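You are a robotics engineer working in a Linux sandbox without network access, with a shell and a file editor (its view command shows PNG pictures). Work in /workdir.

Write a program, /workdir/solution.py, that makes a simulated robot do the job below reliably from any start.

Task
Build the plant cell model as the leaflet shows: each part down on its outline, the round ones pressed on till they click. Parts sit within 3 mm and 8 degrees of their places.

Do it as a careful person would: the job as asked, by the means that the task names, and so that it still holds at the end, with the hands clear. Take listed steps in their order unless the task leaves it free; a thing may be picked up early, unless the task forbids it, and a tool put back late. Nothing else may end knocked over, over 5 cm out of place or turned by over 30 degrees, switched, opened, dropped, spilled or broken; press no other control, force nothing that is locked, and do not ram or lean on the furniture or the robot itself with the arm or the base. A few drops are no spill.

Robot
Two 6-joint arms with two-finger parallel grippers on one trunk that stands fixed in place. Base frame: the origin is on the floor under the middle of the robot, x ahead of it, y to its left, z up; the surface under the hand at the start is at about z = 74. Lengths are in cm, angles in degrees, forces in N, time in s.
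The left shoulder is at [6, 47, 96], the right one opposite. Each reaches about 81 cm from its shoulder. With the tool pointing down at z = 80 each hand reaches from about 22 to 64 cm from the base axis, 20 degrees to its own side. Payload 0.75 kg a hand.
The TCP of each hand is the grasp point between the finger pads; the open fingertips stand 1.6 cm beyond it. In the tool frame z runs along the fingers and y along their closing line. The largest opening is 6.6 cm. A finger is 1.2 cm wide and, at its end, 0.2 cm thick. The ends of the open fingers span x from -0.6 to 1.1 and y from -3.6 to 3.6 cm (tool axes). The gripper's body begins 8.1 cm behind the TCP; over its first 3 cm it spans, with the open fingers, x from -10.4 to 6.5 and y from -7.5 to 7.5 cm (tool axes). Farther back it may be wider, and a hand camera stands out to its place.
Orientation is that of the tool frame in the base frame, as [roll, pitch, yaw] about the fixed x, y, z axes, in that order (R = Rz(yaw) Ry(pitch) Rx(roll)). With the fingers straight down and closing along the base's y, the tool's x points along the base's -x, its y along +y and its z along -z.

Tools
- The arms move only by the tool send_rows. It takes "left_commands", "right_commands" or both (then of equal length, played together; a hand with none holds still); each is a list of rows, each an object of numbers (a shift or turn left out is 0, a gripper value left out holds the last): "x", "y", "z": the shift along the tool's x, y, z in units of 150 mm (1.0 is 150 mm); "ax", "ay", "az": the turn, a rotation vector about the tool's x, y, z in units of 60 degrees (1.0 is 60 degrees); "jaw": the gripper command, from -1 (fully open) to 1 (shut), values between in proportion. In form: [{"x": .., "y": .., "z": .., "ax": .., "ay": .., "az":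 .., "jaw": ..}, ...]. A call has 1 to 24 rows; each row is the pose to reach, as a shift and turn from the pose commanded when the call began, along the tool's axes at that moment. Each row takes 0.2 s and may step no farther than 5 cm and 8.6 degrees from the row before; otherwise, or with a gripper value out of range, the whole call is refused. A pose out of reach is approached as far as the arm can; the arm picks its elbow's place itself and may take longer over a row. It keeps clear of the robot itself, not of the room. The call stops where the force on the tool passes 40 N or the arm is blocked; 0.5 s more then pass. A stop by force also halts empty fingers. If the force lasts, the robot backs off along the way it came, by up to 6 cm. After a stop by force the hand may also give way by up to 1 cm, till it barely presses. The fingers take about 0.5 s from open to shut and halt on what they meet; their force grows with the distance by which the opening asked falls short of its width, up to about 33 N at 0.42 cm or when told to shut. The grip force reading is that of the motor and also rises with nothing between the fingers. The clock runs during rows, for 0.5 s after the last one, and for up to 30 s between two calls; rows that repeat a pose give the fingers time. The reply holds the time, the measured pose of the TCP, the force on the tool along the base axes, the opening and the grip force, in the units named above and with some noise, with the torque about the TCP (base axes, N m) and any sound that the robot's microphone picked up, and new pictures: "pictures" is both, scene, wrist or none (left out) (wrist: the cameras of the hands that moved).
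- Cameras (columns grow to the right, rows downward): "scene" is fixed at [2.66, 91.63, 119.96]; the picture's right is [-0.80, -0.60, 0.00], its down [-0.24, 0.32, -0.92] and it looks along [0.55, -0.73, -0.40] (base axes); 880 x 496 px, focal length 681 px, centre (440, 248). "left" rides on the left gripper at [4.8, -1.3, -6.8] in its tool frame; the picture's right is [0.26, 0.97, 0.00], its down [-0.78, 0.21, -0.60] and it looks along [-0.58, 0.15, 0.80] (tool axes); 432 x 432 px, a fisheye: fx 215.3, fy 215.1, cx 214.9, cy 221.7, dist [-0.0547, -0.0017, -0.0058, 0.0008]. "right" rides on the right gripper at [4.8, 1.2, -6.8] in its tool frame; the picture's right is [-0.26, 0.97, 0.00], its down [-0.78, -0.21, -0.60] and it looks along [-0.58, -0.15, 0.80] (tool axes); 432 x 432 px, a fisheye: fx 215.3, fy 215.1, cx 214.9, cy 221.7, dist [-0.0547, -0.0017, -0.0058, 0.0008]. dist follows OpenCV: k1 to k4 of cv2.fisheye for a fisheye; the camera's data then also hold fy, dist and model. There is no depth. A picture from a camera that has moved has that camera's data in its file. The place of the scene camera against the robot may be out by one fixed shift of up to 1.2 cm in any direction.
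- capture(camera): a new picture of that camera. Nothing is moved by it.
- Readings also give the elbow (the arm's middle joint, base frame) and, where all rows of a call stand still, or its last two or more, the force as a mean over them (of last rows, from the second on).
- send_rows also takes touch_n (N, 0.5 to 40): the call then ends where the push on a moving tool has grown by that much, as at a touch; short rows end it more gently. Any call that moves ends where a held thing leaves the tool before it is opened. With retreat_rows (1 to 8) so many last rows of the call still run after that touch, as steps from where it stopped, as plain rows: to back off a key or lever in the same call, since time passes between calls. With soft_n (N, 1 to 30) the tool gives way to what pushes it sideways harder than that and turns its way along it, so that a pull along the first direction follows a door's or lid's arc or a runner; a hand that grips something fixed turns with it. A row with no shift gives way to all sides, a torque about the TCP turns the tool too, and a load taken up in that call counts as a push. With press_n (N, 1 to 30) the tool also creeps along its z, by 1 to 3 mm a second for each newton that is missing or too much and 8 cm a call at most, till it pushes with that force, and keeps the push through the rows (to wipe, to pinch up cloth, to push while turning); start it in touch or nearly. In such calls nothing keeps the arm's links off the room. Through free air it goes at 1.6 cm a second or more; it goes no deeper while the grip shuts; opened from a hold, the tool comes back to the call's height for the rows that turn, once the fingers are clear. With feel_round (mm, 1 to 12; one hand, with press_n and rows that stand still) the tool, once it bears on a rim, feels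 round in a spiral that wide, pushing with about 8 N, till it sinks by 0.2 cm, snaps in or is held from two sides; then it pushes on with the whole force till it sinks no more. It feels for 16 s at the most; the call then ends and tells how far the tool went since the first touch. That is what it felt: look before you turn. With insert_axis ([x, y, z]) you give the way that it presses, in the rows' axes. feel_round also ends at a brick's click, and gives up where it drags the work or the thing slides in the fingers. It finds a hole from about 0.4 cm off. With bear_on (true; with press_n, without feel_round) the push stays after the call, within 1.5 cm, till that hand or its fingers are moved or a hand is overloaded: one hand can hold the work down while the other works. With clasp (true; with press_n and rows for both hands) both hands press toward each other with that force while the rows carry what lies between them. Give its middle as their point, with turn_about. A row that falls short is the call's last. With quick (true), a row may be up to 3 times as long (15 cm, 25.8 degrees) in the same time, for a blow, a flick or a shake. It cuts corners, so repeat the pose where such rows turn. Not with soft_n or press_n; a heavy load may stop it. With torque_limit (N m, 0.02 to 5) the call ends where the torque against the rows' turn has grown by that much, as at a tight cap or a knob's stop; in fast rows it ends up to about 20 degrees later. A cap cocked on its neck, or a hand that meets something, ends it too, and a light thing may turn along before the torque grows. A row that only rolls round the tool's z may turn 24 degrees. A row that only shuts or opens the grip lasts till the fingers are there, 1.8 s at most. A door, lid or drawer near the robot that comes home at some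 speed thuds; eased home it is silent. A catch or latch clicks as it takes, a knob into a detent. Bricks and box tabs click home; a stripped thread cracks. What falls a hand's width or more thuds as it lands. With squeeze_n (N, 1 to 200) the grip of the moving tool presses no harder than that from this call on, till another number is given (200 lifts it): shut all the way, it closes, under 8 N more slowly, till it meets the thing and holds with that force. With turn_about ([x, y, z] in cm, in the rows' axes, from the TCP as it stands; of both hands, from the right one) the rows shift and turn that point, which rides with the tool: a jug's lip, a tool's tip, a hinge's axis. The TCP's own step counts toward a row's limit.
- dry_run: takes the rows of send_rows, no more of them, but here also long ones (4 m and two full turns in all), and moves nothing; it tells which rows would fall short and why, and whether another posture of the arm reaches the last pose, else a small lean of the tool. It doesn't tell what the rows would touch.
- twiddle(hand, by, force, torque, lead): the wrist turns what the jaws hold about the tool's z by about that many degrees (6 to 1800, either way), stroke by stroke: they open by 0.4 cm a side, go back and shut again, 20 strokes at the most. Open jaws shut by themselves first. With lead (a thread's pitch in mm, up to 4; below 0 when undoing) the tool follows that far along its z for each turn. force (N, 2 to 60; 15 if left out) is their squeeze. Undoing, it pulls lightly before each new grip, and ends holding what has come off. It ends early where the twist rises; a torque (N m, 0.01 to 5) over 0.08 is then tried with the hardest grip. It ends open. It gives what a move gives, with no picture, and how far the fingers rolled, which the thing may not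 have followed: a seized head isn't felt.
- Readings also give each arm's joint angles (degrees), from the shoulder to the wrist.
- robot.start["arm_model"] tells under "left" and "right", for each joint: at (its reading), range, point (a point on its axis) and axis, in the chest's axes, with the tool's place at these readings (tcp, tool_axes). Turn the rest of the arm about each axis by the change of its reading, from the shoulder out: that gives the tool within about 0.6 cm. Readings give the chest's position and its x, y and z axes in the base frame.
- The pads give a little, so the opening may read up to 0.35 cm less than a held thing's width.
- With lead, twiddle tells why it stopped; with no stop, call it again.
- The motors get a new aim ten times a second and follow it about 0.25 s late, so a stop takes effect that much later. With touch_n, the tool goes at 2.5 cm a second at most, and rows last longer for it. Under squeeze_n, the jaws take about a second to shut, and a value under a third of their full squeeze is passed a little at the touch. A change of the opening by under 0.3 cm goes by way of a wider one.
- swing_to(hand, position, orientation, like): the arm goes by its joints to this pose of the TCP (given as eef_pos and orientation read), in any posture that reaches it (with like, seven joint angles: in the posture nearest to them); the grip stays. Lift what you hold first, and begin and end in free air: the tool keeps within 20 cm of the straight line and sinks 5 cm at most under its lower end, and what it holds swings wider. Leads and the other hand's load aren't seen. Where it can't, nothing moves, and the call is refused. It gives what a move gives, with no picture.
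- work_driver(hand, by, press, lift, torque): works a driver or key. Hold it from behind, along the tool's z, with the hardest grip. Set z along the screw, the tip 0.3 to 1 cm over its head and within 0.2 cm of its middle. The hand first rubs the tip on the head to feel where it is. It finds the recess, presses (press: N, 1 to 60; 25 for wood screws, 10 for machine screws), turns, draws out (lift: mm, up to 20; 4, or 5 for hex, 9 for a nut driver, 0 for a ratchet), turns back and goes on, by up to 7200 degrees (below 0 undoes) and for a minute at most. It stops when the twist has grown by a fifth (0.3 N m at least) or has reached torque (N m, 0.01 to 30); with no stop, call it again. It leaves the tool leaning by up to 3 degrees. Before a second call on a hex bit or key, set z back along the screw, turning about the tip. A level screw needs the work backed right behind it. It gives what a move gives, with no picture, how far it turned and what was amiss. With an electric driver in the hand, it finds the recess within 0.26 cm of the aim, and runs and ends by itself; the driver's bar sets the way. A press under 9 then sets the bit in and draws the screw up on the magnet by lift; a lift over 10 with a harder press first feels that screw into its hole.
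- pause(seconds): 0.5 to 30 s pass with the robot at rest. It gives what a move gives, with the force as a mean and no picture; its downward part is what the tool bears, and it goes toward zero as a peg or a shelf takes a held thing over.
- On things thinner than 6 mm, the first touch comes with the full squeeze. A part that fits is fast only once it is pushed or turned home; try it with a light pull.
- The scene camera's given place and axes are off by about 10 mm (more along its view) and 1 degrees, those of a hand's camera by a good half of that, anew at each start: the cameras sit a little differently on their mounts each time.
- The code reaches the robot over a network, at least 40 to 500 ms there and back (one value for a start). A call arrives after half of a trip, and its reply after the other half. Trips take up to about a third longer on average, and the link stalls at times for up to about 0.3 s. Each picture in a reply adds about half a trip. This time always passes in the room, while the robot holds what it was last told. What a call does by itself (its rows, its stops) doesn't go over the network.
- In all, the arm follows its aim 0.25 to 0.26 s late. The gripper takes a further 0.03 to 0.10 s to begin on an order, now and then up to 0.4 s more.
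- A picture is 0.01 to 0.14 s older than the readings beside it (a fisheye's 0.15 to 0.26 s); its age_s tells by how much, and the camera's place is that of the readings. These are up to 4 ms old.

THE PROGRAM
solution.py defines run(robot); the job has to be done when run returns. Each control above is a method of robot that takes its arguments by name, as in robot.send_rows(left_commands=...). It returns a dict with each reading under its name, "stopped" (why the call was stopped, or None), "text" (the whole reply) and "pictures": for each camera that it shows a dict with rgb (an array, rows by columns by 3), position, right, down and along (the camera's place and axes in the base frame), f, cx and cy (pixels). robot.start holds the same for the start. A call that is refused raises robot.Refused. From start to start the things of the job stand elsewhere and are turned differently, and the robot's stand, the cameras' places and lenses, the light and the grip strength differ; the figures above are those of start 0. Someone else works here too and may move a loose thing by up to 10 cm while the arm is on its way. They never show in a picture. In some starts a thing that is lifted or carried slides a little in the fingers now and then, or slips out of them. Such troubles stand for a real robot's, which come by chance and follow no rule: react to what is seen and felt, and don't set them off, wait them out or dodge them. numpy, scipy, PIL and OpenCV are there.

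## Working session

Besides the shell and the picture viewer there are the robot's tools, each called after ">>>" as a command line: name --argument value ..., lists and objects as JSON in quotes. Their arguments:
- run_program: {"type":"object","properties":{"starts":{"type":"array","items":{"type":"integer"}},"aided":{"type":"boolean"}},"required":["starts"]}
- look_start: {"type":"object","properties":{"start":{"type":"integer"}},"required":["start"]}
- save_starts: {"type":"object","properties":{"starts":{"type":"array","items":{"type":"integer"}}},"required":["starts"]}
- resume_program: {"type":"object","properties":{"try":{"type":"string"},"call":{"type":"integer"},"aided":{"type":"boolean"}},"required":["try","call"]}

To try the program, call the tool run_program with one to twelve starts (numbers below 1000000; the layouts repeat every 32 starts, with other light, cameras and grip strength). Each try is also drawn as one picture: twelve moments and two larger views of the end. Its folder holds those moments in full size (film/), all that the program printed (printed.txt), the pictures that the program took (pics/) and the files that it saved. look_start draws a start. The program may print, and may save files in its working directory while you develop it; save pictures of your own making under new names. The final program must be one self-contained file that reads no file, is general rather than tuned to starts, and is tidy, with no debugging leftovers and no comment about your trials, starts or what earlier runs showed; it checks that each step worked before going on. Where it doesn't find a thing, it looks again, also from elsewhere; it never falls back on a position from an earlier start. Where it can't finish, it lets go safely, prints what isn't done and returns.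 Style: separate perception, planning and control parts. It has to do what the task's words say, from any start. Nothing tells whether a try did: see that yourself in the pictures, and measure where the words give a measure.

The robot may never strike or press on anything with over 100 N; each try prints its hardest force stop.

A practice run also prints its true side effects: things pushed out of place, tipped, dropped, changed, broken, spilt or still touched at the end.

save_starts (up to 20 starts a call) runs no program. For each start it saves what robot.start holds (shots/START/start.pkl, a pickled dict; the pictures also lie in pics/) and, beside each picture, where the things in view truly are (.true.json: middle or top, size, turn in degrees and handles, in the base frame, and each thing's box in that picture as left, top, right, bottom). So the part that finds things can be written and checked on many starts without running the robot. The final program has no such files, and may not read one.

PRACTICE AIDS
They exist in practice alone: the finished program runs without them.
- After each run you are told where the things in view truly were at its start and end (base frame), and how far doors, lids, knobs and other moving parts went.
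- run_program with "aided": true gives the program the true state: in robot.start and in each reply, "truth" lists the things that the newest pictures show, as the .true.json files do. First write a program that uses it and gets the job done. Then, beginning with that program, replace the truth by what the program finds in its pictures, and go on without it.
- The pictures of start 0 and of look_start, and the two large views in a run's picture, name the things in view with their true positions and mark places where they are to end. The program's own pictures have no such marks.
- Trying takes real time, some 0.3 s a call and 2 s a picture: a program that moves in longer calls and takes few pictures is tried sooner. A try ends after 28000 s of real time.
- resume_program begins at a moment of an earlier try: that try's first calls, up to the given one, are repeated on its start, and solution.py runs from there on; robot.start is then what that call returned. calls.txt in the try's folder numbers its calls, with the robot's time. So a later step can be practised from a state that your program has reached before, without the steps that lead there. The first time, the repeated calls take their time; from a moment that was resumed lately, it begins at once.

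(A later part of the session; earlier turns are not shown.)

```bash
cd /workdir && cat src/50_kin.py src/60_plan.py
```

```text
# ======================================================================
# The arms' geometry and its calibration
# ======================================================================

class Kinematics:
    """One arm's geometry as its motors read it."""

    def __init__(self, model, chest):
        upright, points, axes, limits = np.eye(4), [], [], []
        for angle, point, axis, span in zip(model["at"], model["point"], model["axis"], model["range"]):
            if any(axis):
                points.append(carry(upright, point) + chest)
                axes.append(np.round(upright[:3, :3] @ axis))
                limits.append(span)
                upright = upright @ self._about(np.array(point), -angle * unit(np.array(axis)))
        self.points, self.axes, self.limits = np.array(points), np.array(axes), np.array(limits)
        self.tip = carry(upright, model["tcp"]) + chest
        self.shoulder = self.points[1]
        upper = self.points[2] - self.shoulder
        self.upper_arm, self.crank = np.hypot(upper[0], upper[2]), bearing((upper[2], upper[0]))
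        self.forearm = self.points[4, 2] - self.points[2, 2]
        self.hand = self.tip[2] - self.points[4, 2]

    @staticmethod
    def _about(point, vector):
        axes = turn(vector)
        return frame(point - axes @ point, axes)

    def chain(self, joints):
        """The tool's pose, and a point and the axis of each joint."""
        pose, points, axes = np.eye(4), [], []
        for angle, point, axis in zip(joints, self.points, self.axes):
            points.append(carry(pose, point))
            axes.append(pose[:3, :3] @ axis)
            pose = pose @ self._about(point, angle * axis)
        return pose @ frame(self.tip), np.array(points), np.array(axes)

    def forward(self, joints):
        return self.chain(joints)[0]

    def wrist(self, pose):
        """From the shoulder to the wrist."""
        return pose[..., :3, 3] - self.hand * pose[..., :3, 2] - self.shoulder

    def inverse(self, pose):
        """Joint angles of a pose, or of a stack of poses, elbow up; the arm stretches toward a pose out of reach."""
        x, y, z = np.moveaxis(self.wrist(pose), -1, 0)
        a, b = self.upper_arm, self.forearm
        bend = np.arccos(np.clip((x * x + y * y + z * z - a * a - b * b) / (2 * a * b), -1, 0.985))
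        waist, lift = bearing((x, y)), bearing((z, np.hypot(x, y))) - bearing((a + b * np.cos(bend), b * np.sin(bend)))
        forearm = tool_axes(waist, 180 - lift - np.degrees(bend))
        rest = np.moveaxis(np.swapaxes(forearm, -1, -2) @ pose[..., :3, :3], (-2, -1), (0, 1))
        hand = bearing(rest[:2, 2]), bearing((rest[2, 2], np.hypot(*rest[:2, 2]))), bearing((-rest[2, 0], rest[2, 1]))
        return np.stack([waist, lift - self.crank, np.degrees(bend) + self.crank, *hand], -1) * self.axes.sum(1)

    def jacobian(self, joints):
        """Shift (cm) and turn (degrees) of the tool per degree of each joint."""
        pose, points, axes = self.chain(joints)
        return np.c_[np.radians(np.cross(axes, pose[:3, 3] - points)), axes].T

    def leverage(self, joints):
        """The lever of the hand's weight about each joint, about 1 when stretched out."""
        pose, points, axes = self.chain(joints)
        middle = pose[:3, 3] - self.hand / 2 * pose[:3, 2]
        return (np.cross(middle - points, (0, 0, -1)) * axes).sum(1) / (1, 50, 30, 10, 10, 10)


class ArmModel:
    """Where a hand and its camera truly are for given readings: joint offsets, sag and the camera's seat."""

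    SPREAD = np.r_[0.8, 1.0, 1.0, 3.0, 2.0, 3.0,
                   1e-3, 0.4, 0.4, 0.5, 0.5, 1e-3,
                   0.5, 0.5, 0.9, 0.6, 0.6, 0.6]

    def __init__(self, kinematics, mount):
        self.kinematics, self.given_mount = kinematics, mount
        self.values = np.zeros(len(self.SPREAD))

    @property
    def mount(self):
        return self.given_mount @ twist(self.values[12:])

    def bias(self, joints):
        return self.values[:6] + self.values[6:12] * self.kinematics.leverage(joints)

    def tool(self, joints):
        return self.kinematics.forward(joints + self.bias(joints))

    def camera(self, joints):
        return self.tool(joints) @ self.mount

    def joints(self, tool):
        true = self.kinematics.inverse(tool)
        return true - self.bias(true)


class Calibration:
    """Fits the arms' models to sights of the cell base, which lies level on the table."""

    def __init__(self, models):
        self.models = models
        self.sights = []
        self.series = 0

    def add_sight(self, model, joints, base_in_camera):
        self.sights.append((model, joints, model.kinematics.leverage(joints), base_in_camera, self.series))

    def note_base_moved(self):
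        self.series += 1

    def _misses(self, all_values):
        values_of = dict(zip(self.models, np.split(all_values, len(self.models))))
        misses, groups = [], {}
        for model, joints, leverage, base_in_camera, series in self.sights:
            values = values_of[model]
            tool = model.kinematics.forward(joints + values[:6] + values[6:12] * leverage)
            base = tool @ model.given_mount @ twist(values[12:]) @ base_in_camera
            misses += [(base[2, 3] - FLOOR_Z) / 0.12, *(np.degrees(base[:2, 2]) / 0.25)]
            groups.setdefault(series, []).append(base)
        for bases in groups.values():
            places = np.array([[*base[:2, 3], yaw_of(inverse(bases[0]) @ base)] for base in bases])
            misses += list(((places - places.mean(0)) / (0.15, 0.15, 0.35)).ravel())
        return np.array(misses)

    def solve(self):
        values = np.concatenate([model.values for model in self.models])
        spread = np.tile(ArmModel.SPREAD, len(self.models))
        for tolerance in (20, 4, 2):
            misses = self._misses(values)
            jacobian = np.stack([self._misses(values + 1e-4 * step) - misses for step in np.eye(len(values))], 1) * 1e4
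            trust = 1 / (1 + np.square(misses / tolerance))
            normal = jacobian.T @ (jacobian * trust[:, None]) + np.diag(spread ** -2)
            values = values - np.linalg.solve(normal, jacobian.T @ (trust * misses) + values / spread ** 2)
        for model, part in zip(self.models, np.split(values, len(self.models))):
            model.values = part


# ======================================================================
# Planning
# ======================================================================

TILTS = np.array([-20, -10, 0, 10, 15, 20, 25, 30, 35, 40, 45, 50, 55])
HEADINGS = np.arange(0, 360, 15)
HOP_COST = 3.0


class Obstacles:
    """Height maps of all that a hand must keep clear of, but for the part that it handles."""

    BODY = np.array([[x, y, -8.1] for x in (-10.4, -6, -2, 2.5, 6.5) for y in (-7, -3.5, 0, 3.5, 7)] + [[5.5, 0, -6.3]])
    FINGER = np.array([[x, y, Fingers.TIP - depth] for depth in (0, 0.6, 1.3, 2.2, 3.4, 4.8)
                       for x in (-0.17 - 0.36 * depth, 0.3, 0.82 + 0.2 * depth)
                       for y in (0.1 * depth, 0.18 + 0.44 * depth)])

    def __init__(self, bench, without=None):
        terrain = self.terrain = bench.terrain
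        inside = -off_base(bench.base, terrain.points)
        self.kit = np.float32((FLOOR_Z + RIM_HEIGHT * (inside < RIM_WIDTH)) * (inside > 0))
        for part in bench.parts + bench.placed_parts:
            if part is not without:
                terrain.paint(self.kit, part.footprint(), part.body[:, 2].max())
        self.kit_grown, self.terrain_grown = (cv2.dilate(heights, np.ones((15, 15)))
                                              for heights in (self.kit, terrain.heights))
        self.rims = cv2.dilate(terrain.heights, cv2.getStructuringElement(cv2.MORPH_ELLIPSE, (5, 5)))

    def _sinks(self, heights, tools, points):
        """How deep the points of each tool pose sink into a height map."""
        placed = points @ np.swapaxes(tools[..., :3, :3], -1, -2) + tools[..., None, :3, 3]
        return (self.terrain.at(heights, placed) - placed[..., 2]).max(-1)

    def _fingers(self, gap):
        finger = self.FINGER + (0, gap / 2, 0)
        return np.vstack([finger, finger * (1, -1, 1)])

    def cost(self, tools, gaps=()):
        """The cost of coming near things with the hand's body and, at the given gaps, with its fingers."""
        checks = [(self.kit_grown, self.BODY, 0.8, 5), (self.terrain_grown, self.BODY, 0.5, 1)]
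        if len(gaps):
            fingers = np.vstack([self._fingers(gap) for gap in gaps])
            checks += [(self.kit, fingers, 0.1, 10), (self.rims, fingers, 0.3, 5)]
        return sum(weight * np.maximum(self._sinks(heights, tools, points) + margin, 0)
                   for heights, points, margin, weight in checks)

    def headroom(self, tools, gap, load=np.zeros((0, 3))):
        """How far the hand, with the points of its load, stays above everything along a path of tool poses."""
        points = np.vstack([self.BODY, self._fingers(gap), load])
        return -self._sinks(np.maximum(self.kit_grown, self.terrain_grown), tools, points).max()

    def free_spots(self, radius, keep_clear=None):
        """Places on bare, level ground with that much room all round."""
        terrain, taken = self.terrain, np.float32(self.kit > 0)
        if keep_clear is not None:
            terrain.paint(taken, keep_clear, 1)
        free = (terrain.depth_within(terrain.level) > radius + 1) & (terrain.depth_within(taken == 0) > radius + 2.5)
        spots = np.dstack([terrain.points[..., :2], terrain.heights])
        return spots[::8, ::8][free[::8, ::8]]


def strain(kinematics, tools):
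    """The cost of an arm's posture at tool poses and just above them; infinite where it can't work."""
    costs = []
    for poses in (tools, raised(tools, 4)):
        joints, stretch = kinematics.inverse(poses), np.linalg.norm(kinematics.wrist(poses), axis=-1)
        roll, bend = abs(joints[..., 3]), joints[..., 4]
        leeway = np.minimum(joints - kinematics.limits[:, 0], kinematics.limits[:, 1] - joints)
        fits = ((leeway > (5, 0.7, 5, 5, 5, 8)).all(-1) & (bend > 9) & (roll < 105)
                & (stretch < kinematics.upper_arm + kinematics.forearm - 0.6))
        awkward = [np.maximum(stretch - 55, 0) / 4, np.maximum(32 - stretch, 0) / 6, roll / 100,
                   np.maximum(28 - bend, 0) / 14, np.maximum(60 - leeway[..., 5], 0) / 60,
                   np.maximum(5 - leeway[..., 1], 0) / 2]
        costs.append(np.where(fits, np.square(awkward).sum(0), np.inf))
    return np.maximum(*costs) + np.square(tilt_of(tools) / 35)


def strain_at_slot(kinematics, tools):
    """Fitting a part asks for a more upright hand than taking it."""
    return 1.5 * strain(kinematics, tools) + np.square(np.maximum(tilt_of(tools) - 22, 0) / 8)


def grips(height, headings, tilts):
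    """Tool poses, in the frame of a thing's foot, that grip its middle with the fingertips at that height."""
    axes, angle = tool_axes(headings, tilts), np.radians(tilts)
    rise = height + (Fingers.TIP - GRIP_POINT[2]) * np.cos(angle) + 0.5 * abs(np.sin(angle))
    return frame(np.multiply.outer(rise, (0, 0, 1)) - axes @ GRIP_POINT, axes)


def width_across(kind, skew):
    """A part's width between fingers whose heading is skewed against its length."""
    ring = oval(kind.length / 2, kind.width / 2, kind.power, 96)[0] @ level_axes(skew)
    return 2 * abs(ring[abs(ring[:, 0]) < 1.0, 1]).max()


def repeats(tools, headings):
    """How often the fingers have closed along about the same line before."""
    return sum(np.exp(-np.square(wrap(heading_of(tools) - heading, 180) / 25)) for heading in headings)


def fitting_yaws(kind):
    return HEADINGS if kind.round else np.array([0, 180])


@dataclass
class Pick:
    """A way to take a part: the tool's pose in the part's frame, and how wide to open."""
    cost: float
    arm: object
    part: Part
    grip: np.ndarray
    gap: float


@dataclass
class Put:
    """A way to put a held part down: its pose in the room, on its slot or on a spot of the table."""
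    cost: float
    pose: np.ndarray
    on_slot: bool


class Route:
    """The cheapest ways to bring a part to its slot, set down and taken anew on the way where one grip won't do.

    Costs are tabled by arm, by hold (across the part, or by its ends) and by the hand's tilt.
    """

    def __init__(self, arms, bench, slot, part=None, pull=None):
        """Given a pull of the base, the part is only taken out of its way."""
        kind = self.kind = slot.kind
        self.arms, self.pull = arms, pull
        self.obstacles = Obstacles(bench, without=part)
        self.goal = shifted(bench.base, (-pull.distance if pull else 0, 0, 0)) @ slot.pose
        self.holds = (0,) if kind.round or kind.length > WIDEST_GAP - 0.8 else (0, 90)
        helds = inverse(grips(kind.grip_height, np.array(self.holds)[:, None], TILTS))
        self.direct = np.array([[self._cost_at_slot(arm, held).min(0) for held in helds] for arm in arms])

    @property
    def _goals(self):
        return self.goal @ frame(axes=level_axes(fitting_yaws(self.kind)))

    def _cost_at_slot(self, arm, helds):
        """For each way round that fits the slot, the cost of each of a stack of holds."""
        tools, by_ends = self._goals[:, None] @ inverse(helds), not self.kind.round and abs(helds[0, 1, 0]) > 0.7
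        cost = strain_at_slot(arm.kinematics, tools) + 5 * by_ends
        gap = (self.kind.length if by_ends else self.kind.width) + 0.8
        return cost if self.pull else cost + self.obstacles.cost(tools, [gap])

    def _cost_at_spots(self, arm, tools):
        cost = strain(arm.kinematics, tools)
        cost[cost < np.inf] += self.obstacles.cost(tools[cost < np.inf])
        return cost

    @staticmethod
    def _lean_cost(lean):
        """A part let go on the table at a slight lean settles by itself."""
        return np.where(abs(lean) <= 16, np.square(lean / 9), np.inf)

    @cached_property
    def spots(self):
        return self.obstacles.free_spots(self.kind.length / 2, self.pull.swept if self.pull else None)

    @cached_property
    def _by_spots(self):
        """The cost to go of a part that lies at each spot in each yaw, and of a held one that is first set down."""
        tools = frame(self.spots)[:, None, None] @ grips(self.kind.grip_height, HEADINGS[:, None], TILTS)
        alike = len(fitting_yaws(self.kind))
        costs = np.array([self._cost_at_spots(arm, tools) for arm in self.arms])
        costs = costs.reshape(len(self.arms), len(self.spots), alike, len(HEADINGS) // alike, len(TILTS)).min(2)
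        costs = np.stack([np.roll(costs, -hold // HEADINGS[1], 2) + hold / 90 for hold in self.holds], 1)
        held, leaning = self.direct, self._lean_cost(TILTS[:, None] - TILTS)
        for _ in range(3):
            lying = HOP_COST + (costs + np.minimum(held, self.direct)[:, :, None, None]).min((0, 1, 4))
            held = ((costs + lying[..., None]).min((2, 3), initial=np.inf)[:, :, None] + leaning).min(3)
        return np.tile(lying, alike), held

    def _picks(self, part, onward, short=0.0):
        """The best grips of each sort; a short grip takes the part nearer to the hand than its middle."""
        kind = self.kind
        for skew in (0,) if kind.round else (0, -15, 15, -30, 30, -45, 45, 75, 90, 105):
            width, hold = width_across(kind, skew), int(skew > 45)
            choices = grips(kind.grip_height, skew + fitting_yaws(kind)[:, None], TILTS)
            choices = shifted(choices, short * unit(choices[..., :3, 0] * (1, 1, 0)))
            tools = part.pose @ choices
            for room, penalty in ((2.0, 0), (1.1, 0.7)) if width < WIDEST_GAP - 0.6 and hold < len(self.holds) else ():
                gap = min(width + room, WIDEST_GAP)
                extra = self.obstacles.cost(tools, np.linspace(width, gap, 3)) + penalty + hold
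                extra += np.square((skew - 90 * hold) / 16) + 2 * repeats(tools, part.failed_headings)
                for arm, rest in zip(self.arms, onward):
                    cost = strain(arm.kinematics, tools) + extra + rest[hold]
                    yield Pick(cost.min(), arm, part, choices[best_of(cost)], gap)

    def pick(self, part, favourite=None):
        """The best way to take the part; the arm that is at work already is slightly favoured."""
        def cheapest(onward, short=0.0):
            return min(self._picks(part, onward, short), key=lambda pick: pick.cost - 0.3 * (pick.arm is favourite))

        if not self.pull:
            pick = cheapest(self.direct)
            if pick.cost < self.direct.min() + HOP_COST + 1:
                return pick
        by_spot = self._by_spots[1]
        pick = cheapest(by_spot if self.pull else np.minimum(by_spot, self.direct))
        for short in np.linspace(0.3, 0.45 + (self.kind.length - self.kind.width) / 2, 3):
            if pick.cost == np.inf:
                pick = cheapest(by_spot, short)
        return pick

    def put(self, arm, held):
        """The best place for the part that an arm holds, with the pose held in its tool."""
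        best = Put(np.inf, self.goal, True)
        if not self.pull:
            costs = self._cost_at_slot(arm, held[None])
            best = Put(costs.min(), self._goals[costs.argmin()], True)
        if best.cost < self.direct.min() + HOP_COST or not len(self.spots):
            return best
        for lean in (0, -6, 6, -11, 11, -16, 16):
            axes = turn(lean * held[1, :3])
            rest = frame((0, 0, -(SHAPES[self.kind].cloud @ axes[2]).min()), axes)
            poses = frame(self.spots[:, None], level_axes(HEADINGS)) @ rest
            costs = (self._cost_at_spots(arm, poses @ inverse(held)) + self._by_spots[0] + self._lean_cost(lean)
                     + 0.02 * apart(poses, arm.tool))
            if costs.min() < best.cost:
                best = Put(costs.min(), poses[best_of(costs)], False)
        return best


def best_of(costs):
    return np.unravel_index(costs.argmin(), costs.shape)


@dataclass
class Pull:
    """A way to draw the cell base nearer by its rim; grip is the tool's pose in the base's frame."""
    cost: float
    distance: float
    arm: object = None
    grip: np.ndarray = None
    swept: np.ndarray = None
    blockers: list = ()


class PullPlanner:
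    """Weighs drawing the cell base toward the robot, for slots that the arms reach only at a slant or not at all."""

    NEAREST = 23.0
    GAP = 2.6

    def __init__(self, arms, bench):
        self.arms, self.bench = arms, bench

    def _effort(self, base):
        """Roughly what the open slots would cost with the base at that pose."""
        total = 0
        for kind in KINDS:
            slots = [slot for slot in self.bench.open_slots if slot.kind == kind]
            if slots:
                costs = rough_costs(self.arms, base, slots, self.bench.loose(kind))
                total += costs[linear_sum_assignment(costs)].sum()
        return total

    def _rim_grips(self):
        """Grips on the near rim, with a cost that grows with their distance from the line of the pull."""
        base = self.bench.base
        corners = np.c_[octagon(*np.subtract(BASE_HALF, RIM_WIDTH / 2), BASE_CORNER - 0.3 * RIM_WIDTH), np.zeros(8)]
        feet = np.array([frame(a + share * (b - a), level_axes(bearing(b - a)))
                         for a, b in zip(corners, np.roll(corners, -1, 0))
                         for share in np.linspace(0, 1, int(np.linalg.norm(b - a) / 1.3) + 1)[1:-1]])
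        offsets = feet[:, :3, 3] @ base[:3, :3].T
        near = (offsets[:, 0] < 0) & (abs(offsets[:, 1]) < 6)
        choices = feet[near, None, None] @ grips(0.15, np.array([[0], [180]]), TILTS[TILTS <= 30])
        return choices, np.square(offsets[near, 1] / 2.5)[:, None, None] + self._crowding(base @ choices)

    def _crowding(self, tools):
        return Obstacles(replace(self.bench, parts=[])).cost(tools, [self.GAP])

    def best(self):
        bench, terrain = self.bench, self.bench.terrain
        corners, (choices, grip_costs) = base_corners(bench.base), self._rim_grips()
        pulls = [Pull(self._effort(bench.base), 0.0)]
        for distance in np.arange(corners[:, 0].min() - self.NEAREST, 3, -2.0):
            end = shifted(bench.base, (-distance, 0, 0))
            swept = np.vstack([corners, base_corners(end)])
            area = np.zeros(terrain.heights.shape, np.float32)
            terrain.paint(area, swept, 1)
            if (terrain.heights[area > 0] > TABLE_Z + 2).any():
                continue
            room = terrain.depth_within(area == 0)
            blockers = [part for part in bench.parts
                        if terrain.at(room, part.body).min() < 1.5 and off_base(bench.base, part.middle) > 0]
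            effort = self._effort(end) + 1.3 * HOP_COST * (1 + len(blockers)) + 0.1 * distance
            for arm in self.arms:
                costs = grip_costs + np.maximum(*(strain(arm.kinematics, base @ choices) for base in (bench.base, end)))
                pulls.append(Pull(effort + costs.min(), distance, arm, choices[best_of(costs)], swept, blockers))
        return min(pulls, key=lambda pull: pull.cost)


def rough_costs(arms, base, slots, parts):
    """What each of some slots would cost with each of some parts of their kind, leaving obstacles aside."""
    def by_tilt(measure, pose):
        kind = slots[0].kind
        tools = pose @ grips(kind.grip_height, fitting_yaws(kind)[:, None], TILTS)
        return np.array([measure(arm.kinematics, tools).min(0) for arm in arms])

    costs = np.zeros((len(slots), len(parts)))
    takes = [by_tilt(strain, part.pose) for part in parts]
    for row, slot in enumerate(slots):
        put = by_tilt(strain_at_slot, base @ slot.pose)
        for column, (part, take) in enumerate(zip(parts, takes)):
            reach = np.array([np.linalg.norm((part.middle - arm.kinematics.shoulder)[:2]) for arm in arms])
            by_spot = put.min(1) + 1.5 * HOP_COST + np.clip(reach - 50, 0, 25) / 3
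            costs[row, column] = min((take + put).min(), by_spot.min(), 100)
    return costs


def choose_part(arms, bench, slot):
    """The loose part that suits a slot best, given the other open slots of its kind."""
    parts = bench.loose(slot.kind)
    slots = [slot] + [other for other in bench.open_slots if other.kind == slot.kind and other != slot]
    return parts[linear_sum_assignment(rough_costs(arms, bench.base, slots[:len(parts)], parts))[1][0]]
```

```bash
cd /workdir && cat src/70_arm.py; cat src/90_main.py; cat dev/trace.py; cat mk.sh
```

```text
# ======================================================================
# Control: one arm
# ======================================================================

@dataclass
class Shot:
    """A hand camera's picture with the readings that go with it."""
    arm: object
    rgb: np.ndarray
    joints: np.ndarray
    gap: float

    def view(self, base):
        model = self.arm.model
        return View(self.rgb, self.arm.lens, model.camera(self.joints), Fingers(model.mount, self.gap), base)


class Arm:
    """Moves one hand between true poses, allowing for the sag and friction of its joints."""

    SAG = np.array([0.0, 1.45, 0.28, 0.9, 0.9, 0.0])
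    FRICTION = np.array([0.18, 0.33, 0.55, 0.25, 0.30, 0.20])
    LOADED_FRICTION = np.array([0.0, 0.9, 0.0, 0.0, 0.0, 0.0])
    STIFFNESS = np.array([0.75, 4.6, 4.0, 0.17, 0.65, 0.18])
    ROWS_PER_CALL = 24

    def __init__(self, robot, side):
        start, picture = robot.start, robot.start["pictures"][side]
        self.robot, self.side, self.outward = robot, side, 1 if side == "left" else -1
        self.kinematics = Kinematics(start["arm_model"][side], np.array(start["chest position"]))
        self.lens = Lens(picture)
        self.sounds = []
        self._note(start)
        left, _, right = np.linalg.svd(np.array([picture["right"], picture["down"], picture["along"]]).T)
        self.model = ArmModel(self.kinematics, inverse(self.read_pose) @ frame(picture["position"], left @ right))
        self.aim, self.aim_known = self.read_pose, False

    def _note(self, reply):
        axes = Rotation.from_euler("xyz", reply[self.side + "_orientation"], degrees=True).as_matrix()
        self.read_pose = frame(reply[self.side + "_eef_pos"], axes)
        self.joints = self.kinematics.inverse(self.read_pose)
        angles = np.delete(reply[self.side + "_joint angles"], 2)
        if angles[2] < 35 or angles[4] < 8:
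            self.joints = angles
        self.gap = reply[self.side + "_finger_gap"]
        self.stopped = reply.get("stopped")
        self.sounds += [reply["heard"]] if reply.get("heard") else []

    @property
    def tool(self):
        return self.model.tool(self.joints)

    def heading_to(self, point):
        return bearing(point[:2] - self.kinematics.shoulder[:2])

    def shoot(self):
        return Shot(self, self.robot.capture(camera=self.side)["pictures"][self.side]["rgb"], self.joints, self.gap)

    def _sag(self, joints):
        leverage = self.kinematics.leverage(joints)
        return self.SAG * leverage, self.FRICTION + self.LOADED_FRICTION * abs(leverage)

    def _play(self, commands, gap=None, **options):
        """Sends commanded joint angles as rows; False if the robot stopped on the way."""
        poses = []
        for pose in map(self.kinematics.forward, commands):
            last = poses[-1] if poses else self.aim
            step = twist_of(inverse(last) @ pose)
            count = int(max(np.linalg.norm(step[:3]) / 4.8, np.linalg.norm(step[3:]) / 8.4)) + 1
            poses += [last @ twist(step * k / count) for k in range(1, count + 1)]
        for first in range(0, len(poses), self.ROWS_PER_CALL):
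            batch = poses[first:first + self.ROWS_PER_CALL]
            if not self._send([twist_of(inverse(self.aim) @ pose) for pose in batch], gap, **options):
                return False
            self.aim = batch[-1]
        return True

    def _send(self, steps, gap=None, **options):
        rows = [dict(zip(("x", "y", "z", "ax", "ay", "az"), (step / (15, 15, 15, 60, 60, 60)).tolist())) for step in steps]
        if gap is not None:
            rows = [dict(row, jaw=float(np.clip(1 - 2 * gap / WIDEST_GAP, -1, 1))) for row in rows]
        self._note(self.robot.send_rows(**{self.side + "_commands": rows}, **options))
        if self.stopped:
            self.aim, self.aim_known = self.read_pose, False
        return not self.stopped

    def follow(self, path, gap=None, settle=2):
        """Goes through joint angles, each joint led by its friction, and eases the lead off at the end."""
        commands, last, lead = [], self.joints, 0
        for joints in path:
            sag, friction = self._sag(joints)
            lead = lead if joints is last else friction * np.clip((joints - last) / 0.04, -1, 1)
            commands.append(joints - sag + lead)
            last = joints
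        return self._play(commands + commands[-1:] * settle + [last - sag], gap)

    def line(self, start, end, step):
        shift, swing = end[:3, 3] - start[:3, 3], turn_of(end[:3, :3] @ start[:3, :3].T)
        count = int(max(np.linalg.norm(shift) / step, np.linalg.norm(swing) / 7.5)) + 1
        return [self.model.joints(frame(start[:3, 3] + shift * k / count, turn(swing * k / count) @ start[:3, :3]))
                for k in range(1, count + 1)]

    def move(self, pose, step=1.5, gap=None):
        return self.follow(self.line(self.tool, pose, step), gap)

    def arc(self, start, end):
        """Tool poses from one to another by way of the joints, with the height on a straight ramp."""
        first, last = self.model.joints(start), self.model.joints(end)
        count = int(max(np.linalg.norm(end[:3, 3] - start[:3, 3]) / 3.5, abs(last - first).max() / 7.0)) + 1
        shares = np.linspace(0, 1, count + 1)
        poses = np.array([self.model.tool(first + share * (last - first)) for share in shares])
        poses[:, 2, 3] = start[2, 3] + shares * (end[2, 3] - start[2, 3])
        return poses

    def travel(self, goal, height, gap=None):
        """Rises to a clear height, goes over and comes straight down to the goal."""
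        up, over = (raised(end, max(height - end[2, 3], 0)) for end in (self.tool, goal))
        if not self.aim_known and not (self.move(raised(up, 2)) and self.swing(raised(up, 2))):
            return False
        path = self.line(self.tool, up, 1.8)
        path += path[-1:] + [self.model.joints(pose) for pose in self.arc(up, over)[1:]]
        if over[2, 3] > goal[2, 3] + 0.2:
            path += path[-1:] + self.line(over, goal, 1.8)
        return self.follow(path, gap)

    def swing(self, pose):
        """Goes by the joints through free air; afterwards the commanded pose is known again."""
        joints = self.model.joints(pose)
        command = joints - self._sag(joints)[0]
        aim = self.kinematics.forward(command)
        self._note(self.robot.swing_to(
            hand=self.side, position=aim[:3, 3].tolist(), like=np.insert(command, 2, 0).tolist(),
            orientation=Rotation.from_matrix(aim[:3, :3]).as_euler("xyz", degrees=True).tolist()))
        self.aim, self.aim_known = (self.read_pose, False) if self.stopped else (aim, True)
        return self.aim_known

    def push(self, force):
        """Presses straight down with about that force from where the hand is; 0 lets it rest there."""
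        sag, friction = self._sag(self.joints)
        torque = -force * np.degrees(self.kinematics.jacobian(self.joints)[2]) / 100
        lead = torque / self.STIFFNESS + friction * np.clip(torque / self.STIFFNESS / 0.1, -1, 1) * (0, 1, 1, 0, 0, 0)
        return self._play([self.joints - sag + lead] * 3)

    def grip(self, gap, squeeze=200):
        return self._send([np.zeros(6)], gap, squeeze_n=squeeze)


# ======================================================================
# The job
# ======================================================================

class Builder:
    """Goes through the leaflet's steps, trying each one anew after a setback."""

    TRIES = 8

    def __init__(self, robot):
        self.hands = Hands(robot)
        self.arms, self.bench = self.hands.arms, self.hands.bench
        self.survey, self.handling = Survey(self.hands), Handling(self.hands)

    def _persist(self, step, *arguments):
        for _ in range(self.TRIES):
            try:
                return step(*arguments)
            except Setback as setback:
                last = setback
        raise last

    def _move_part(self, part, slot, pull=None):
        """Takes a part once, and puts it on its slot or at least nearer to that."""
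        route = Route(self.arms, self.bench, slot, part, pull)
        pick = route.pick(part, self.hands.active)
        if pick.cost == np.inf:
            raise Setback(f"the {part.kind.name} is out of reach")
        load = self.handling.take(pick)
        put = route.put(load.arm, load.held)
        if put.on_slot:
            self.handling.fit(load, slot, put.pose)
        else:
            self.handling.set_down(load, put.pose)

    def _bring_base_in_reach(self):
        pull = PullPlanner(self.arms, self.bench).best()
        if not pull.distance:
            return
        for part in pull.blockers:
            slots = [slot for slot in self.bench.open_slots if slot.kind == part.kind]
            self._move_part(part, min(slots, key=lambda slot: apart(self.bench.base @ slot.pose, part.pose)), pull)
        self.handling.pull_base(pull)

    def _fill(self, slot):
        for _ in range(4):
            if not self.bench.loose(slot.kind):
                self.survey.look_for(slot.kind)
            if not self.bench.loose(slot.kind):
                raise Setback(f"no {slot.kind.name} was found")
            self._move_part(choose_part(self.arms, self.bench, slot), slot)
            if slot in self.bench.placed:
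                return
        raise Setback(f"the {slot.kind.name} didn't get to its place")

    def build(self):
        self.hands.wake()
        self.survey.run()
        self._persist(self._bring_base_in_reach)
        for slot in SLOTS:
            self._persist(self._fill, slot)
        self.hands.park()


def run(robot):
    try:
        Builder(robot).build()
    except Setback as setback:
        print("Not done:", setback)
# ---- development only ----
import pickle, time, traceback
np.set_printoptions(precision=2,suppress=True,linewidth=220)
class Rec:
    def __init__(s,robot): s._r=robot; s.start=robot.start; s.Refused=robot.Refused; s.f=open('log.txt','w',buffering=1); s.truth=robot.start.get('truth'); s.t0=time.time(); s.clock=0; s.n=0; s.calls=[]; s.views=[]; s.last={}
    def __getattr__(s,n):
        f=getattr(s._r,n)
        def g(**k):
            r=f(**k); s.n+=1; s.clock=r.get('clock',s.clock)
            if n!='capture': s.last=r
            s.calls.append((n,k,{a:b for a,b in r.items() if a not in('pictures','truth') and (a!='text' or 'press_n' in k)}))
            if n=='capture': s.truth=r.get('truth')
            if r.get('stopped') or r.get('heard'): s.p('   !',n,r.get('stopped') or '',r.get('heard') or '')
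            return r
        return g
    def p(s,*a): print(f'{s.n:4d} {s.clock:4.0f}',*a,file=s.f)
R=None; BLD=None
def _wrap(owner,name,before=None,after=None):
    f=owner[name] if isinstance(owner,dict) else getattr(owner,name)
    def g(*a,**k):
        if before: before(*a,**k)
        try: r=f(*a,**k)
        except Setback as e:
            if not hasattr(e,'told'): e.told=1; R.p('SETBACK',name,e)
            raise
        if after: after(r,*a,**k)
        return r
    if isinstance(owner,dict): owner[name]=g
    else: setattr(owner,name,g)
def _pose(T): return f"({T[0,3]:.1f},{T[1,3]:.1f},{T[2,3]:.2f} y{yaw_of(T):.0f} l{lean_of(T):.0f})"
def _tool(T): return f"h{bearing(-T[:2,0]):.0f} t{tilt_of(T):.0f}"
def _true(kind,T):
    ts=[t for t in R.truth or [] if kind.name in t['name']]
    if not ts: return ''
    t=min(ts,key=lambda t:np.linalg.norm(np.array(t['centre'])-T[:3,3])); B=[b for b in R.truth if 'base' in b['name']]
    s=f"TRUE {t['centre'][:2]} z{t['foot_top_z'][0]} y{t['yaw']:.0f} l{t['tilt']}"
    if B:
        c=carry(inverse(level_frame(*B[0]['centre'][:2],76,B[0]['yaw'])),t['centre']); sl=min([x for x in SLOTS if x.kind==kind],key=lambda x:np.hypot(x.x-c[0],x.y-c[1]))
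        if np.hypot(sl.x-c[0],sl.y-c[1])<3: s+=f" slot{c[:2]-(sl.x,sl.y)} {wrap(t['yaw']-B[0]['yaw']-sl.yaw,180):.0f}"
    return s
def _shot(r,arm):
    import inspect
    R.views.append(dict(n=R.n,h=arm.side,rgb=r.rgb,joints=r.joints,gap=r.gap,values=arm.model.values.copy(),given=arm.model.given_mount,base=BLD.bench.base.copy(),placed=[SLOTS.index(x) for x in BLD.bench.placed],truth=R.truth,by=[f.function for f in inspect.stack(0)[1:9] if f.function not in('g','look')][:3],notes=[]))
def _note(*a): R.views[-1]['notes'].append(a)
_wrap(Arm,'shoot',after=_shot)
def _survey(r,s):
    R.p('base',_pose(s.bench.base),'sights',len(s.calibration.sights),'worst',np.sort(abs(s.calibration._misses(np.concatenate([m.values for m in s.calibration.models]))))[-3:])
    for k in KINDS: R.p('  ',k.name[:6],*[f"{_pose(p.pose)}{p.sureness:.2f}" for p in s.bench.parts if p.kind==k])
_wrap(Survey,'run',after=_survey)
_wrap(Survey,'look_for',before=lambda s,k:R.p('LOOK FOR',k.name))
_wrap(PullPlanner,'best',after=lambda r,s:R.p('pull',round(r.distance,1),r.arm and r.arm.side,[p.kind.name for p in r.blockers]))
_wrap(Handling,'pull_base',after=lambda r,s,p:R.p('pulled',_pose(s.bench.base)))
_wrap(Handling,'take',before=lambda s,p:R.p('TAKE',p.part.kind.name,p.arm.side,_pose(p.part.pose),_tool(p.part.pose@p.grip),f"skew {wrap(bearing(-p.grip[:2,0]),180)*(not p.part.kind.round):.0f} gap {p.gap:.1f} cost {p.cost:.1f}"),after=lambda r,s,p:R.p('  held',r.held[:3,3],'gap',r.arm.gap))
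def _rs(r,v,kind,guess,*a): _note('standing',kind.name,guess,r[0],r[1]); R.p('    stand',R.views[-1]['by'][0][:9],twist_of(inverse(guess)@r[0])[[0,1,2,5]],f'{r[1]:.2f}',_pose(r[0]),_true(kind,r[0]))
_wrap(globals(),'refit_standing',after=_rs)
def _rh(r,v,kind,held): _note('held',kind.name,held,r[0],r[1]); R.p('    inhand',twist_of(inverse(held)@r[0]),f'{r[1]:.2f}')
_wrap(globals(),'refit_held',after=_rh)
def _loc(r,s,v,*a):
    if r is None: R.p('    NO BASE')
    else: _note('base',r.pose,r.hits,r.support); R.fit=r
_wrap(BaseTracker,'locate',after=_loc)
_wrap(Handling,'_sight_slot',after=lambda r,s,l,p:R.p('    sight',twist_of(inverse(r)@l.pose),R.fit.hits,f'{R.fit.support:.2f}'))
_wrap(Handling,'fit',before=lambda s,l,sl,p:R.p('FIT',SLOTS.index(sl),_tool(l.tool_for(p))),after=lambda r,s,l,sl,p:R.p('  OK',SLOTS.index(sl)))
_wrap(Handling,'set_down',before=lambda s,l,p:R.p('SET',_pose(p),_tool(l.tool_for(p))))
if hasattr(Handling,'_press_home'): _wrap(Handling,'_press_home',before=lambda s,l,g:R.p('    down',twist_of(inverse(g)@l.pose)),after=lambda r,s,l,g:R.p('    pressed',r,twist_of(inverse(g)@l.pose)[:3],R.last[l.arm.side+'_wrist_force']))
for _n in('_fill','_move_part','_bring_base_in_reach'): _wrap(Builder,_n)
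_wrap(Builder,'build',before=lambda s:globals().__setitem__('BLD',s))
_run=run
def run(robot):
    global R
    R=Rec(robot)
    try: _run(R)
    except BaseException: R.p(traceback.format_exc()); print('CRASH')
    finally:
        R.p('END placed',len(BLD.bench.placed),'real',round(time.time()-R.t0),'cpu',round(time.process_time()),'pics',len(R.views))
        st={k:v for k,v in robot.start.items()}
        pickle.dump(dict(start=st,views=R.views,calls=R.calls),open('rec.pkl','wb'))
#!/bin/bash
cd /workdir; for f in src/*.py; do python3 -c "import sys;print(open('$f').read().strip()+'\n\n')"; done | python3 -c "import sys;print(sys.stdin.read().strip())" > final.py
if [ "$1" = final ]; then cp final.py solution.py; else cat final.py dev/trace.py $1 > solution.py; fi
python3 -c "exec(open('solution.py').read())" && wc -l solution.py
```

```bash
cd /workdir && cat src/80_skills.py; cat dev/rec.py dev/ed.py dev/load.py dev/show.py
```

```text
# ======================================================================
# Control: looking round
# ======================================================================

class Setback(Exception):
    """A step didn't work; what is known of the table has been brought up to date."""


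class Hands:
    """Both arms at the table: one works while the other waits aside."""

    def __init__(self, robot):
        self.arms = [Arm(robot, "right"), Arm(robot, "left")]
        self.bench = Bench(level_frame(48, 0, FLOOR_Z, 0))
        self.tracker = BaseTracker()
        self.active = None

    @staticmethod
    def _parking(arm):
        return frame((30, 42 * arm.outward, 97), tool_axes(0))

    def wake(self):
        for arm in self.arms:
            arm.swing(raised(arm.tool, 2))
        self.active = self.arms[1]

    def park(self):
        if self.active:
            self.go(self.active, self._parking(self.active), WIDEST_GAP)
            self.active = None

    def go(self, arm, goal, gap=None, load=np.zeros((0, 3))):
        """Takes a hand to a pose, over all that is known to be in the way."""
        if arm is not self.active:
            self.park()
            self.active = arm
        height = 85.0
        if self.bench.terrain:
            height = max(min(arm.tool[2, 3], goal[2, 3]), 80.0)
            path = arm.arc(*(raised(end, max(height - end[2, 3], 0)) for end in (arm.tool, goal)))
            path[:, 2, 3] = height
            height += np.clip(1.3 - Obstacles(self.bench).headroom(path, gap or arm.gap, load), 0, 12)
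        if not arm.travel(goal, height, gap):
            raise Setback(arm.stopped)

    def look(self, arm):
        return arm.shoot().view(self.bench.base)

    def see_base(self, view, anew=False):
        """The base's pose as a view shows it, or None."""
        fit = (self.tracker.discover if anew else self.tracker.locate)(view, self.bench.placed)
        if fit is None:
            return None
        view.base = self.bench.base = levelled(view.pose @ fit.pose, FLOOR_Z)
        return view.pose @ fit.pose

    def look_at(self, point, height=88.0, swivel=0.0, arm=None):
        """A view of a point on the table, from as near above it as an arm comes."""
        arm = arm or self.arms[int(point[1] > 0)]
        heading = arm.heading_to(point)
        for back in range(0, 40, 2):
            tool = frame((*(point - back * heading_vector(heading))[:2], height), tool_axes(heading + swivel, min(back, 20)))
            if strain(arm.kinematics, tool) < 4:
                break
        self.go(arm, tool)
        return self.look(arm)


class Survey:
    """Finds the cell base, calibrates both arms on it, and maps the table."""

    STATIONS = ((38, 10, -15), (54, 22, 10), (62, 44, 10), (38, 46, -15))
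    CALIBRATION_VIEWS = ((-70, 0, 84), (0, 0, 90), (0, 30, 85), (100, 0, 84), (150, -20, 86))

    def __init__(self, hands):
        self.hands, self.bench = hands, hands.bench
        self.calibration = Calibration([arm.model for arm in hands.arms])

    def _tour(self, arm, height=95.0, heading=0.0):
        for x, y, tilt in self.STATIONS:
            self.hands.go(arm, frame((x, y * arm.outward, height), tool_axes(heading * arm.outward, tilt)))
            yield arm.shoot()

    def _find_base(self, shots):
        return any(self.hands.see_base(shot.view(self.bench.base), anew=True) is not None for shot in shots)

    def _calibrate(self, arm):
        """Sights the base in several postures of the arm."""
        for swivel, tilt, height in self.CALIBRATION_VIEWS:
            heading = arm.heading_to(self.bench.base[:3, 3])
            tool = frame((*self.bench.base[:2, 3], height), tool_axes(heading + swivel * arm.outward, tilt))
            tool = shifted(tool, -4 * heading_vector(heading))
            while np.linalg.norm(arm.kinematics.wrist(tool)) > 57:
                tool = shifted(tool, -heading_vector(heading))
            self.hands.go(arm, tool)
            shot = arm.shoot()
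            fit = self.hands.tracker.locate(shot.view(self.bench.base), [])
            if fit and fit.hits > 220:
                if apart(arm.model.camera(shot.joints) @ fit.pose, self.bench.base) > 3.5:
                    self.calibration.note_base_moved()
                self.calibration.add_sight(arm.model, shot.joints, fit.pose)
                self.calibration.solve()
                self.bench.base = levelled(arm.model.camera(shot.joints) @ fit.pose, FLOOR_Z)

    def run(self):
        right, left = self.hands.arms
        shots = list(self._tour(right)) + list(self._tour(left))
        others = (shot for heading in (-35, 35) for arm in (left, right) for shot in self._tour(arm, 90, heading))
        if not self._find_base(itertools.chain(shots, others)):
            raise Setback("the cell base wasn't found")
        for arm in (left, right):
            self._calibrate(arm)
        views = [shot.view(self.bench.base) for shot in shots]
        for view in views:
            self.bench.update(view)
        self.bench.terrain = Terrain(views, self.bench.base, self.bench.loose_parts)

    def look_for(self, kind):
        """Looks the table over until a loose part of that kind is seen."""
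        for height, heading in ((92, -25), (88, 25)):
            for arm in sorted(self.hands.arms, key=lambda arm: arm is not self.hands.active):
                for shot in self._tour(arm, height, heading):
                    self.bench.update(shot.view(self.bench.base))
                    if any(part.sureness > 0.5 for part in self.bench.loose(kind)):
                        return


# ======================================================================
# Control: handling the parts
# ======================================================================

@dataclass
class Load:
    """A part in a hand, with its pose in the tool."""
    arm: Arm
    kind: Kind
    held: np.ndarray
    width: float

    @property
    def pose(self):
        return self.arm.tool @ self.held

    @property
    def points(self):
        return carry(self.held, SHAPES[self.kind].cloud[::4])

    @property
    def lost(self):
        return self.arm.gap < min(self.width - 0.7, 1.0 * self.kind.width - 0.7)

    def tool_for(self, pose):
        return pose @ inverse(self.held)


class Handling:
    """Taking, carrying, setting down and fitting one part; each step checks itself and raises Setback if it fails."""

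    ABOVE = 4.0
    HOVER = 1.15

    def __init__(self, hands):
        self.hands, self.bench = hands, hands.bench

    def take(self, pick):
        arm, part, kind = pick.arm, pick.part, pick.part.kind
        planned = part.pose
        self.hands.go(arm, raised(part.pose @ pick.grip, self.ABOVE), pick.gap)
        part.sureness = min(part.sureness, 0.55)
        self.bench.update(self.hands.look(arm), [kind])
        if part not in self.bench.parts or apart(part.pose, planned) > 1.5 or abs(yaw_of(inverse(planned) @ part.pose)) > 12:
            raise Setback(f"the {kind.name} isn't where it was")
        if apart(part.pose @ pick.grip, arm.tool) > 0.4:
            arm.move(raised(part.pose @ pick.grip, self.ABOVE - 1))
        try:
            self._surround(pick)
            return self._close_on(pick)
        except Setback:
            part.failed_headings.append(heading_of(arm.tool))
            arm.grip(pick.gap)
            arm.move(raised(arm.tool, self.ABOVE))
            raise

    def _surround(self, pick):
        """Brings the open fingers down round the part, correcting by sight."""
        arm, part = pick.arm, pick.part
        ground = self.bench.ground(part.middle)
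        for leniency in (1, 1.3, 1.7):
            arm.move(part.pose @ pick.grip, step=1.0)
            pose, support = refit_standing(self.hands.look(arm), part.kind, part.pose, ground, 0.7, (-6, 0, 6))
            if support < 0.5:
                break
            part.move_to(pose)
            miss = abs(twist_of(inverse(part.pose @ pick.grip) @ arm.tool)[:3])
            if (miss < leniency * np.array((0.14, 0.25, 0.13) if part.kind.round else (0.25, 0.25, 0.2))).all():
                return
        raise Setback(f"the fingers didn't get round the {part.kind.name}")

    def _close_on(self, pick):
        """Shuts the fingers gently, and firmly only once the part is seen to sit well between them."""
        arm, part, kind = pick.arm, pick.part, pick.part.kind
        arm.grip(0, squeeze=8)
        planned, skew = inverse(pick.grip), wrap(heading_of(pick.grip), 90)
        width = kind.length if abs(planned[1, 0]) > 0.7 and not kind.round else kind.width
        before = inverse(arm.tool) @ part.pose
        guess = arm.tool @ shifted(before, (0, -before[1, 3], 0))
        pose, support = refit_standing(self.hands.look(arm), kind, guess, self.bench.ground(part.middle), 0.5,
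                                       np.arange(min(skew, 0) - 8, max(skew, 0) + 9, 4))
        held = inverse(arm.tool) @ pose
        along, across, depth = abs(held - planned)[:3, 3]
        if support > 0.5:
            part.move_to(pose)
            if along < (0.35 if kind.round else 0.8) and across < 0.2 and depth < 0.45 and abs(arm.gap - width) < 0.3:
                arm.grip(0)
                if -0.4 < arm.gap - width < 0.15:
                    self.bench.parts.remove(part)
                    return Load(arm, kind, held, arm.gap)
        raise Setback(f"the grip on the {kind.name} didn't hold")

    def carry(self, load, pose):
        try:
            self.hands.go(load.arm, load.tool_for(pose), load=load.points)
        finally:
            self._check_load(load)

    def _check_load(self, load):
        if load.lost or "left the tool" in (load.arm.stopped or ""):
            self.bench.parts.append(Part(load.kind, levelled(load.pose, TABLE_Z), 0.5))
            raise Setback(f"the {load.kind.name} slipped out")

    def release(self, load):
        arm = load.arm
        arm.grip(min(arm.gap + 1.1, WIDEST_GAP))
        arm.move(raised(arm.tool, self.ABOVE))

    def set_down(self, load, pose):
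        self.carry(load, raised(pose, 1.5))
        load.arm.move(load.tool_for(raised(pose, -0.3)), step=0.5)
        self.bench.parts.append(Part(load.kind, levelled(load.pose, SHAPES[load.kind].lowest(pose))))
        self.release(load)

    def _sight_slot(self, load, place):
        """Looks at the base and the held part; gives the pose in the room of a place on the base."""
        view = self.hands.look(load.arm)
        load.held, support = refit_held(view, load.kind, load.held)
        view.cover(carry(load.pose, SHAPES[load.kind].cloud))
        base = self.hands.see_base(view)
        if base is None:
            raise Setback("the cell base isn't in sight")
        return base @ place

    def fit(self, load, slot, pose):
        arm, place = load.arm, inverse(self.bench.base) @ pose
        self.carry(load, raised(pose, 3.2))
        goal = self._sight_slot(load, place)
        arm.sounds.clear()
        for attempt in range(4):
            for _ in range(3):
                arm.move(load.tool_for(raised(goal, self.HOVER)), step=0.8)
                self._check_load(load)
                goal = self._sight_slot(load, place)
                if apart(load.pose, goal) < 0.12:
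                    break
            arm.move(load.tool_for(raised(goal, -0.2)), step=0.3)
            if self._press_home(load, goal):
                break
            arm.push(0)
        self.release(load)
        self._check_slot(arm, slot)

    def _press_home(self, load, goal):
        arm = load.arm
        for force in (4, 10, 18, 28) if load.kind.round else (4,):
            if "snap" in arm.sounds:
                return True
            arm.push(force)
            if load.pose[2, 3] - goal[2, 3] > 0.45:
                return False
        return "snap" in arm.sounds or not load.kind.round

    def _check_slot(self, arm, slot):
        self.bench.placed.append(slot)
        view = self.hands.look(arm)
        base = self.hands.see_base(view)
        goal = (self.bench.base if base is None else base) @ slot.pose
        pose, support = refit_standing(view, slot.kind, goal, goal[2, 3], 0.6, (-8, -4, 0, 4, 8))
        miss = twist_of(inverse(goal) @ pose)
        if support < 0.5 or np.linalg.norm(miss[:2]) > 0.3 or abs(miss[2]) > 0.35:
            self.bench.placed.remove(slot)
            self.bench.parts.append(Part(slot.kind, pose, 0.5))
            raise Setback(f"the {slot.kind.name} doesn't sit on its outline")

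    def pull_base(self, pull):
        arm = pull.arm
        self.hands.go(arm, raised(self.bench.base @ pull.grip, self.ABOVE), PullPlanner.GAP)
        start = self.bench.base
        base = self.hands.see_base(self.hands.look(arm))
        if base is None or apart(base, start) > 1.5:
            raise Setback("the cell base isn't where it was")
        arm.move(raised(base @ pull.grip, 2))
        arm.move(base @ pull.grip, step=0.7)
        arm.grip(0)
        if arm.gap > RIM_WIDTH - 0.5:
            grip = inverse(self.bench.base) @ arm.tool
            arm.move(shifted(arm.tool, (-pull.distance, 0, 0)), step=1.0)
            self.bench.base = levelled(arm.tool @ inverse(grip), FLOOR_Z)
        arm.push(0)
        arm.grip(PullPlanner.GAP)
        arm.move(raised(arm.tool, self.ABOVE + 3))
        self.hands.see_base(self.hands.look(arm))
        if self.bench.base[0, 3] > start[0, 3] - pull.distance + 3:
            raise Setback("the cell base didn't come along")


from show import *
def getrec(run):
    D=pickle.load(open(f'/workdir/runs/{run}/rec.pkl','rb')); st=D['start']
    D['kin']={h:Kinematics(st['arm_model'][h],np.array(st['chest position'])) for h in ('left','right')}
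    D['lens']={h:getlens(st['pictures'][h]) for h in ('left','right')}
    D['byn']={e['n']:e for e in D['views']}
    return D
def rmodel(D,e):
    m=ArmModel(D['kin'][e['h']],e['given']); m.values=e['values']; return m
def rview(D,e):
    m=rmodel(D,e); return View(e['rgb'],D['lens'][e['h']],m.camera(e['joints']),Fingers(m.mount,e['gap']),e['base'])
def rpic(D,e,s=2,box=(60,60,372,372),g=.8,notes=True):
    v=rview(D,e); o=np.array(box[:2])
    im=big((e['rgb'][box[1]:box[3],box[0]:box[2]]/255.)**g*255,s)
    for n in e['notes'] if notes else ():
        if n[0] in('standing','held'):
            k=K[n[1]]; pose=inverse(v.pose)@n[3] if n[0]=='standing' else inverse(v.fingers.mount)@n[3]
            dots(im,v.lens.pixels(carry(pose,SHAPES[k].edges(pose)[0]))-o,s,(0,255,255),.7)
        if n[0]=='base':
            dots(im,v.lens.pixels(carry(n[1],TR.outline[::2]))-o,s,(255,0,255),.5)
    cv2.putText(im,f"{e['n']} {e['by'][0]}",(2,12),0,.45,(0,0,255),1); return im
TR=BaseTracker()
if __name__=='__main__':
    D=getrec(sys.argv[1]); ns=[int(a) for a in sys.argv[4:]]; cols=int(sys.argv[2]); s=float(sys.argv[3])
    box=tuple(map(int,os.environ.get('BOX','60,60,372,372').split(',')))
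    es=[min(D['views'],key=lambda e:abs(e['n']-n)) for n in ns]
    save('r',grid([rpic(D,e,s,box,notes=not os.environ.get('RAW')) for e in es],cols))
def sub(f,a,b,cnt=1):
    f='/workdir/'+f; s=open(f).read(); assert a in s,(f,a); open(f,'w').write(s.replace(a,b,cnt))
def between(f,a,b,new):
    f='/workdir/'+f; s=open(f).read(); i=s.index(a); j=len(s) if b is None else s.index(b,i); open(f,'w').write(s[:i]+new+s[j:])
import glob,pickle,time,json,os,sys
for _f in sorted(glob.glob('/workdir/src/*.py')): exec(compile(open(_f).read(),_f,'exec'))
np.set_printoptions(precision=2,suppress=True,linewidth=200)
def cam_pose(p):
    u,_,vt=np.linalg.svd(np.array([p['right'],p['down'],p['along']],float).T); return frame(p['position'],u@vt)
_L={}
def getlens(p):
    k=(p['f'],p['cx'],p['cy'])
    if k not in _L: _L[k]=Lens(p)
    return _L[k]
def save(n,im): cv2.imwrite('/workdir/v/'+n+'.png',np.ascontiguousarray(np.clip(im,0,255).astype(np.uint8)[...,::-1]))
def grid(ims,cols):
    ims=list(ims)
    while len(ims)%cols: ims.append(np.zeros_like(ims[0]))
    return np.vstack([np.hstack(ims[i:i+cols]) for i in range(0,len(ims),cols)])
def big(rgb,s=2): return cv2.resize(np.clip(rgb,0,255).astype(np.uint8),None,fx=s,fy=s,interpolation=cv2.INTER_CUBIC)
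def dots(im,uv,s=2,col=(0,0,255),r=1):
    for u in np.reshape(uv,(-1,2)):
        if np.isfinite(u).all() and abs(u).max()<2000: cv2.circle(im,tuple(np.int32(((u+.5)*s-.5)*16)),int(r*16),col,-1,cv2.LINE_AA,4)
from load import *
def getlog(run):
    L=pickle.load(open(f'/workdir/runs/{run}/log.pkl','rb')); E=pickle.load(open(f'/workdir/runs/{run}/extra.pkl','rb'))
    for e in E: e['pic']=L[e['i']][2]['pictures'][e['h']]; e['truth']=L[e['i']][2].get('truth')
    f=f'/workdir/runs/{run}/models.pkl'
    if os.path.exists(f):
        M=pickle.load(open(f,'rb')); st=L[0][2]; mod={}
        for h,(vals,mount) in M.items():
            mod[h]=ArmModel(Kinematics(st['arm_model'][h],np.array(st['chest position'])),mount); mod[h].values=vals
        for e in E: m=mod[e['h']]; e['tool']=m.tool(e['joints']); e['mount']=m.mount; e['cam']=e['tool']@e['mount']; e['model']=m
    return L,E
def eview(e):
    return View(e['pic']['rgb'],getlens(e['pic']),e['cam'],Fingers(e['mount'],e['gap']),e['G'][e['h']]@level_frame(*e['base']['centre'][:2],76,e['base']['yaw']))
def crop(e,s=3,box=(130,110,310,290),g=.8):
    im=big((e['pic']['rgb'][box[1]:box[3],box[0]:box[2]]/255.)**g*255,s); cv2.putText(im,f"{e['i']} {e['tag']} {e.get('kind','')}",(2,12),0,.45,(0,0,255),1); return im
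S7=[0,2,3,6,9,10,14,15]
K={k.name:k for k in KINDS}
def overlay(v,sh,pose,size=190,txt='',g=.75,pose2=None):
    P=sh.outline(pose)[0]; px=v.lens.pixels(carry(pose,P)); c=(px.max(0)+px.min(0))/2; r=int((px.max(0)-px.min(0)).max()/2*1.25+5)
    o=np.round(c).astype(int)-r; im=cv2.getRectSubPix(v.rgb,(2*r+1,2*r+1),tuple(map(float,o+r))); s=size/(2*r+1)
    im=cv2.resize(((np.clip(im,0,255)/255)**g*255).astype(np.uint8),(size,size),interpolation=cv2.INTER_CUBIC)
    if pose2 is not None: dots(im,v.lens.pixels(carry(pose2,sh.outline(pose2)[0][::2]))-o,s,(255,0,255),.6)
    dots(im,px[::2]-o,s,(0,255,255),.8); cr=sh.edges(pose)[0][64:]
    if len(cr): dots(im,v.lens.pixels(carry(pose,cr[::2]))-o,s,(255,255,255),.6)
    cv2.putText(im,txt,(1,11),0,.4,(255,255,255),1); return im
```

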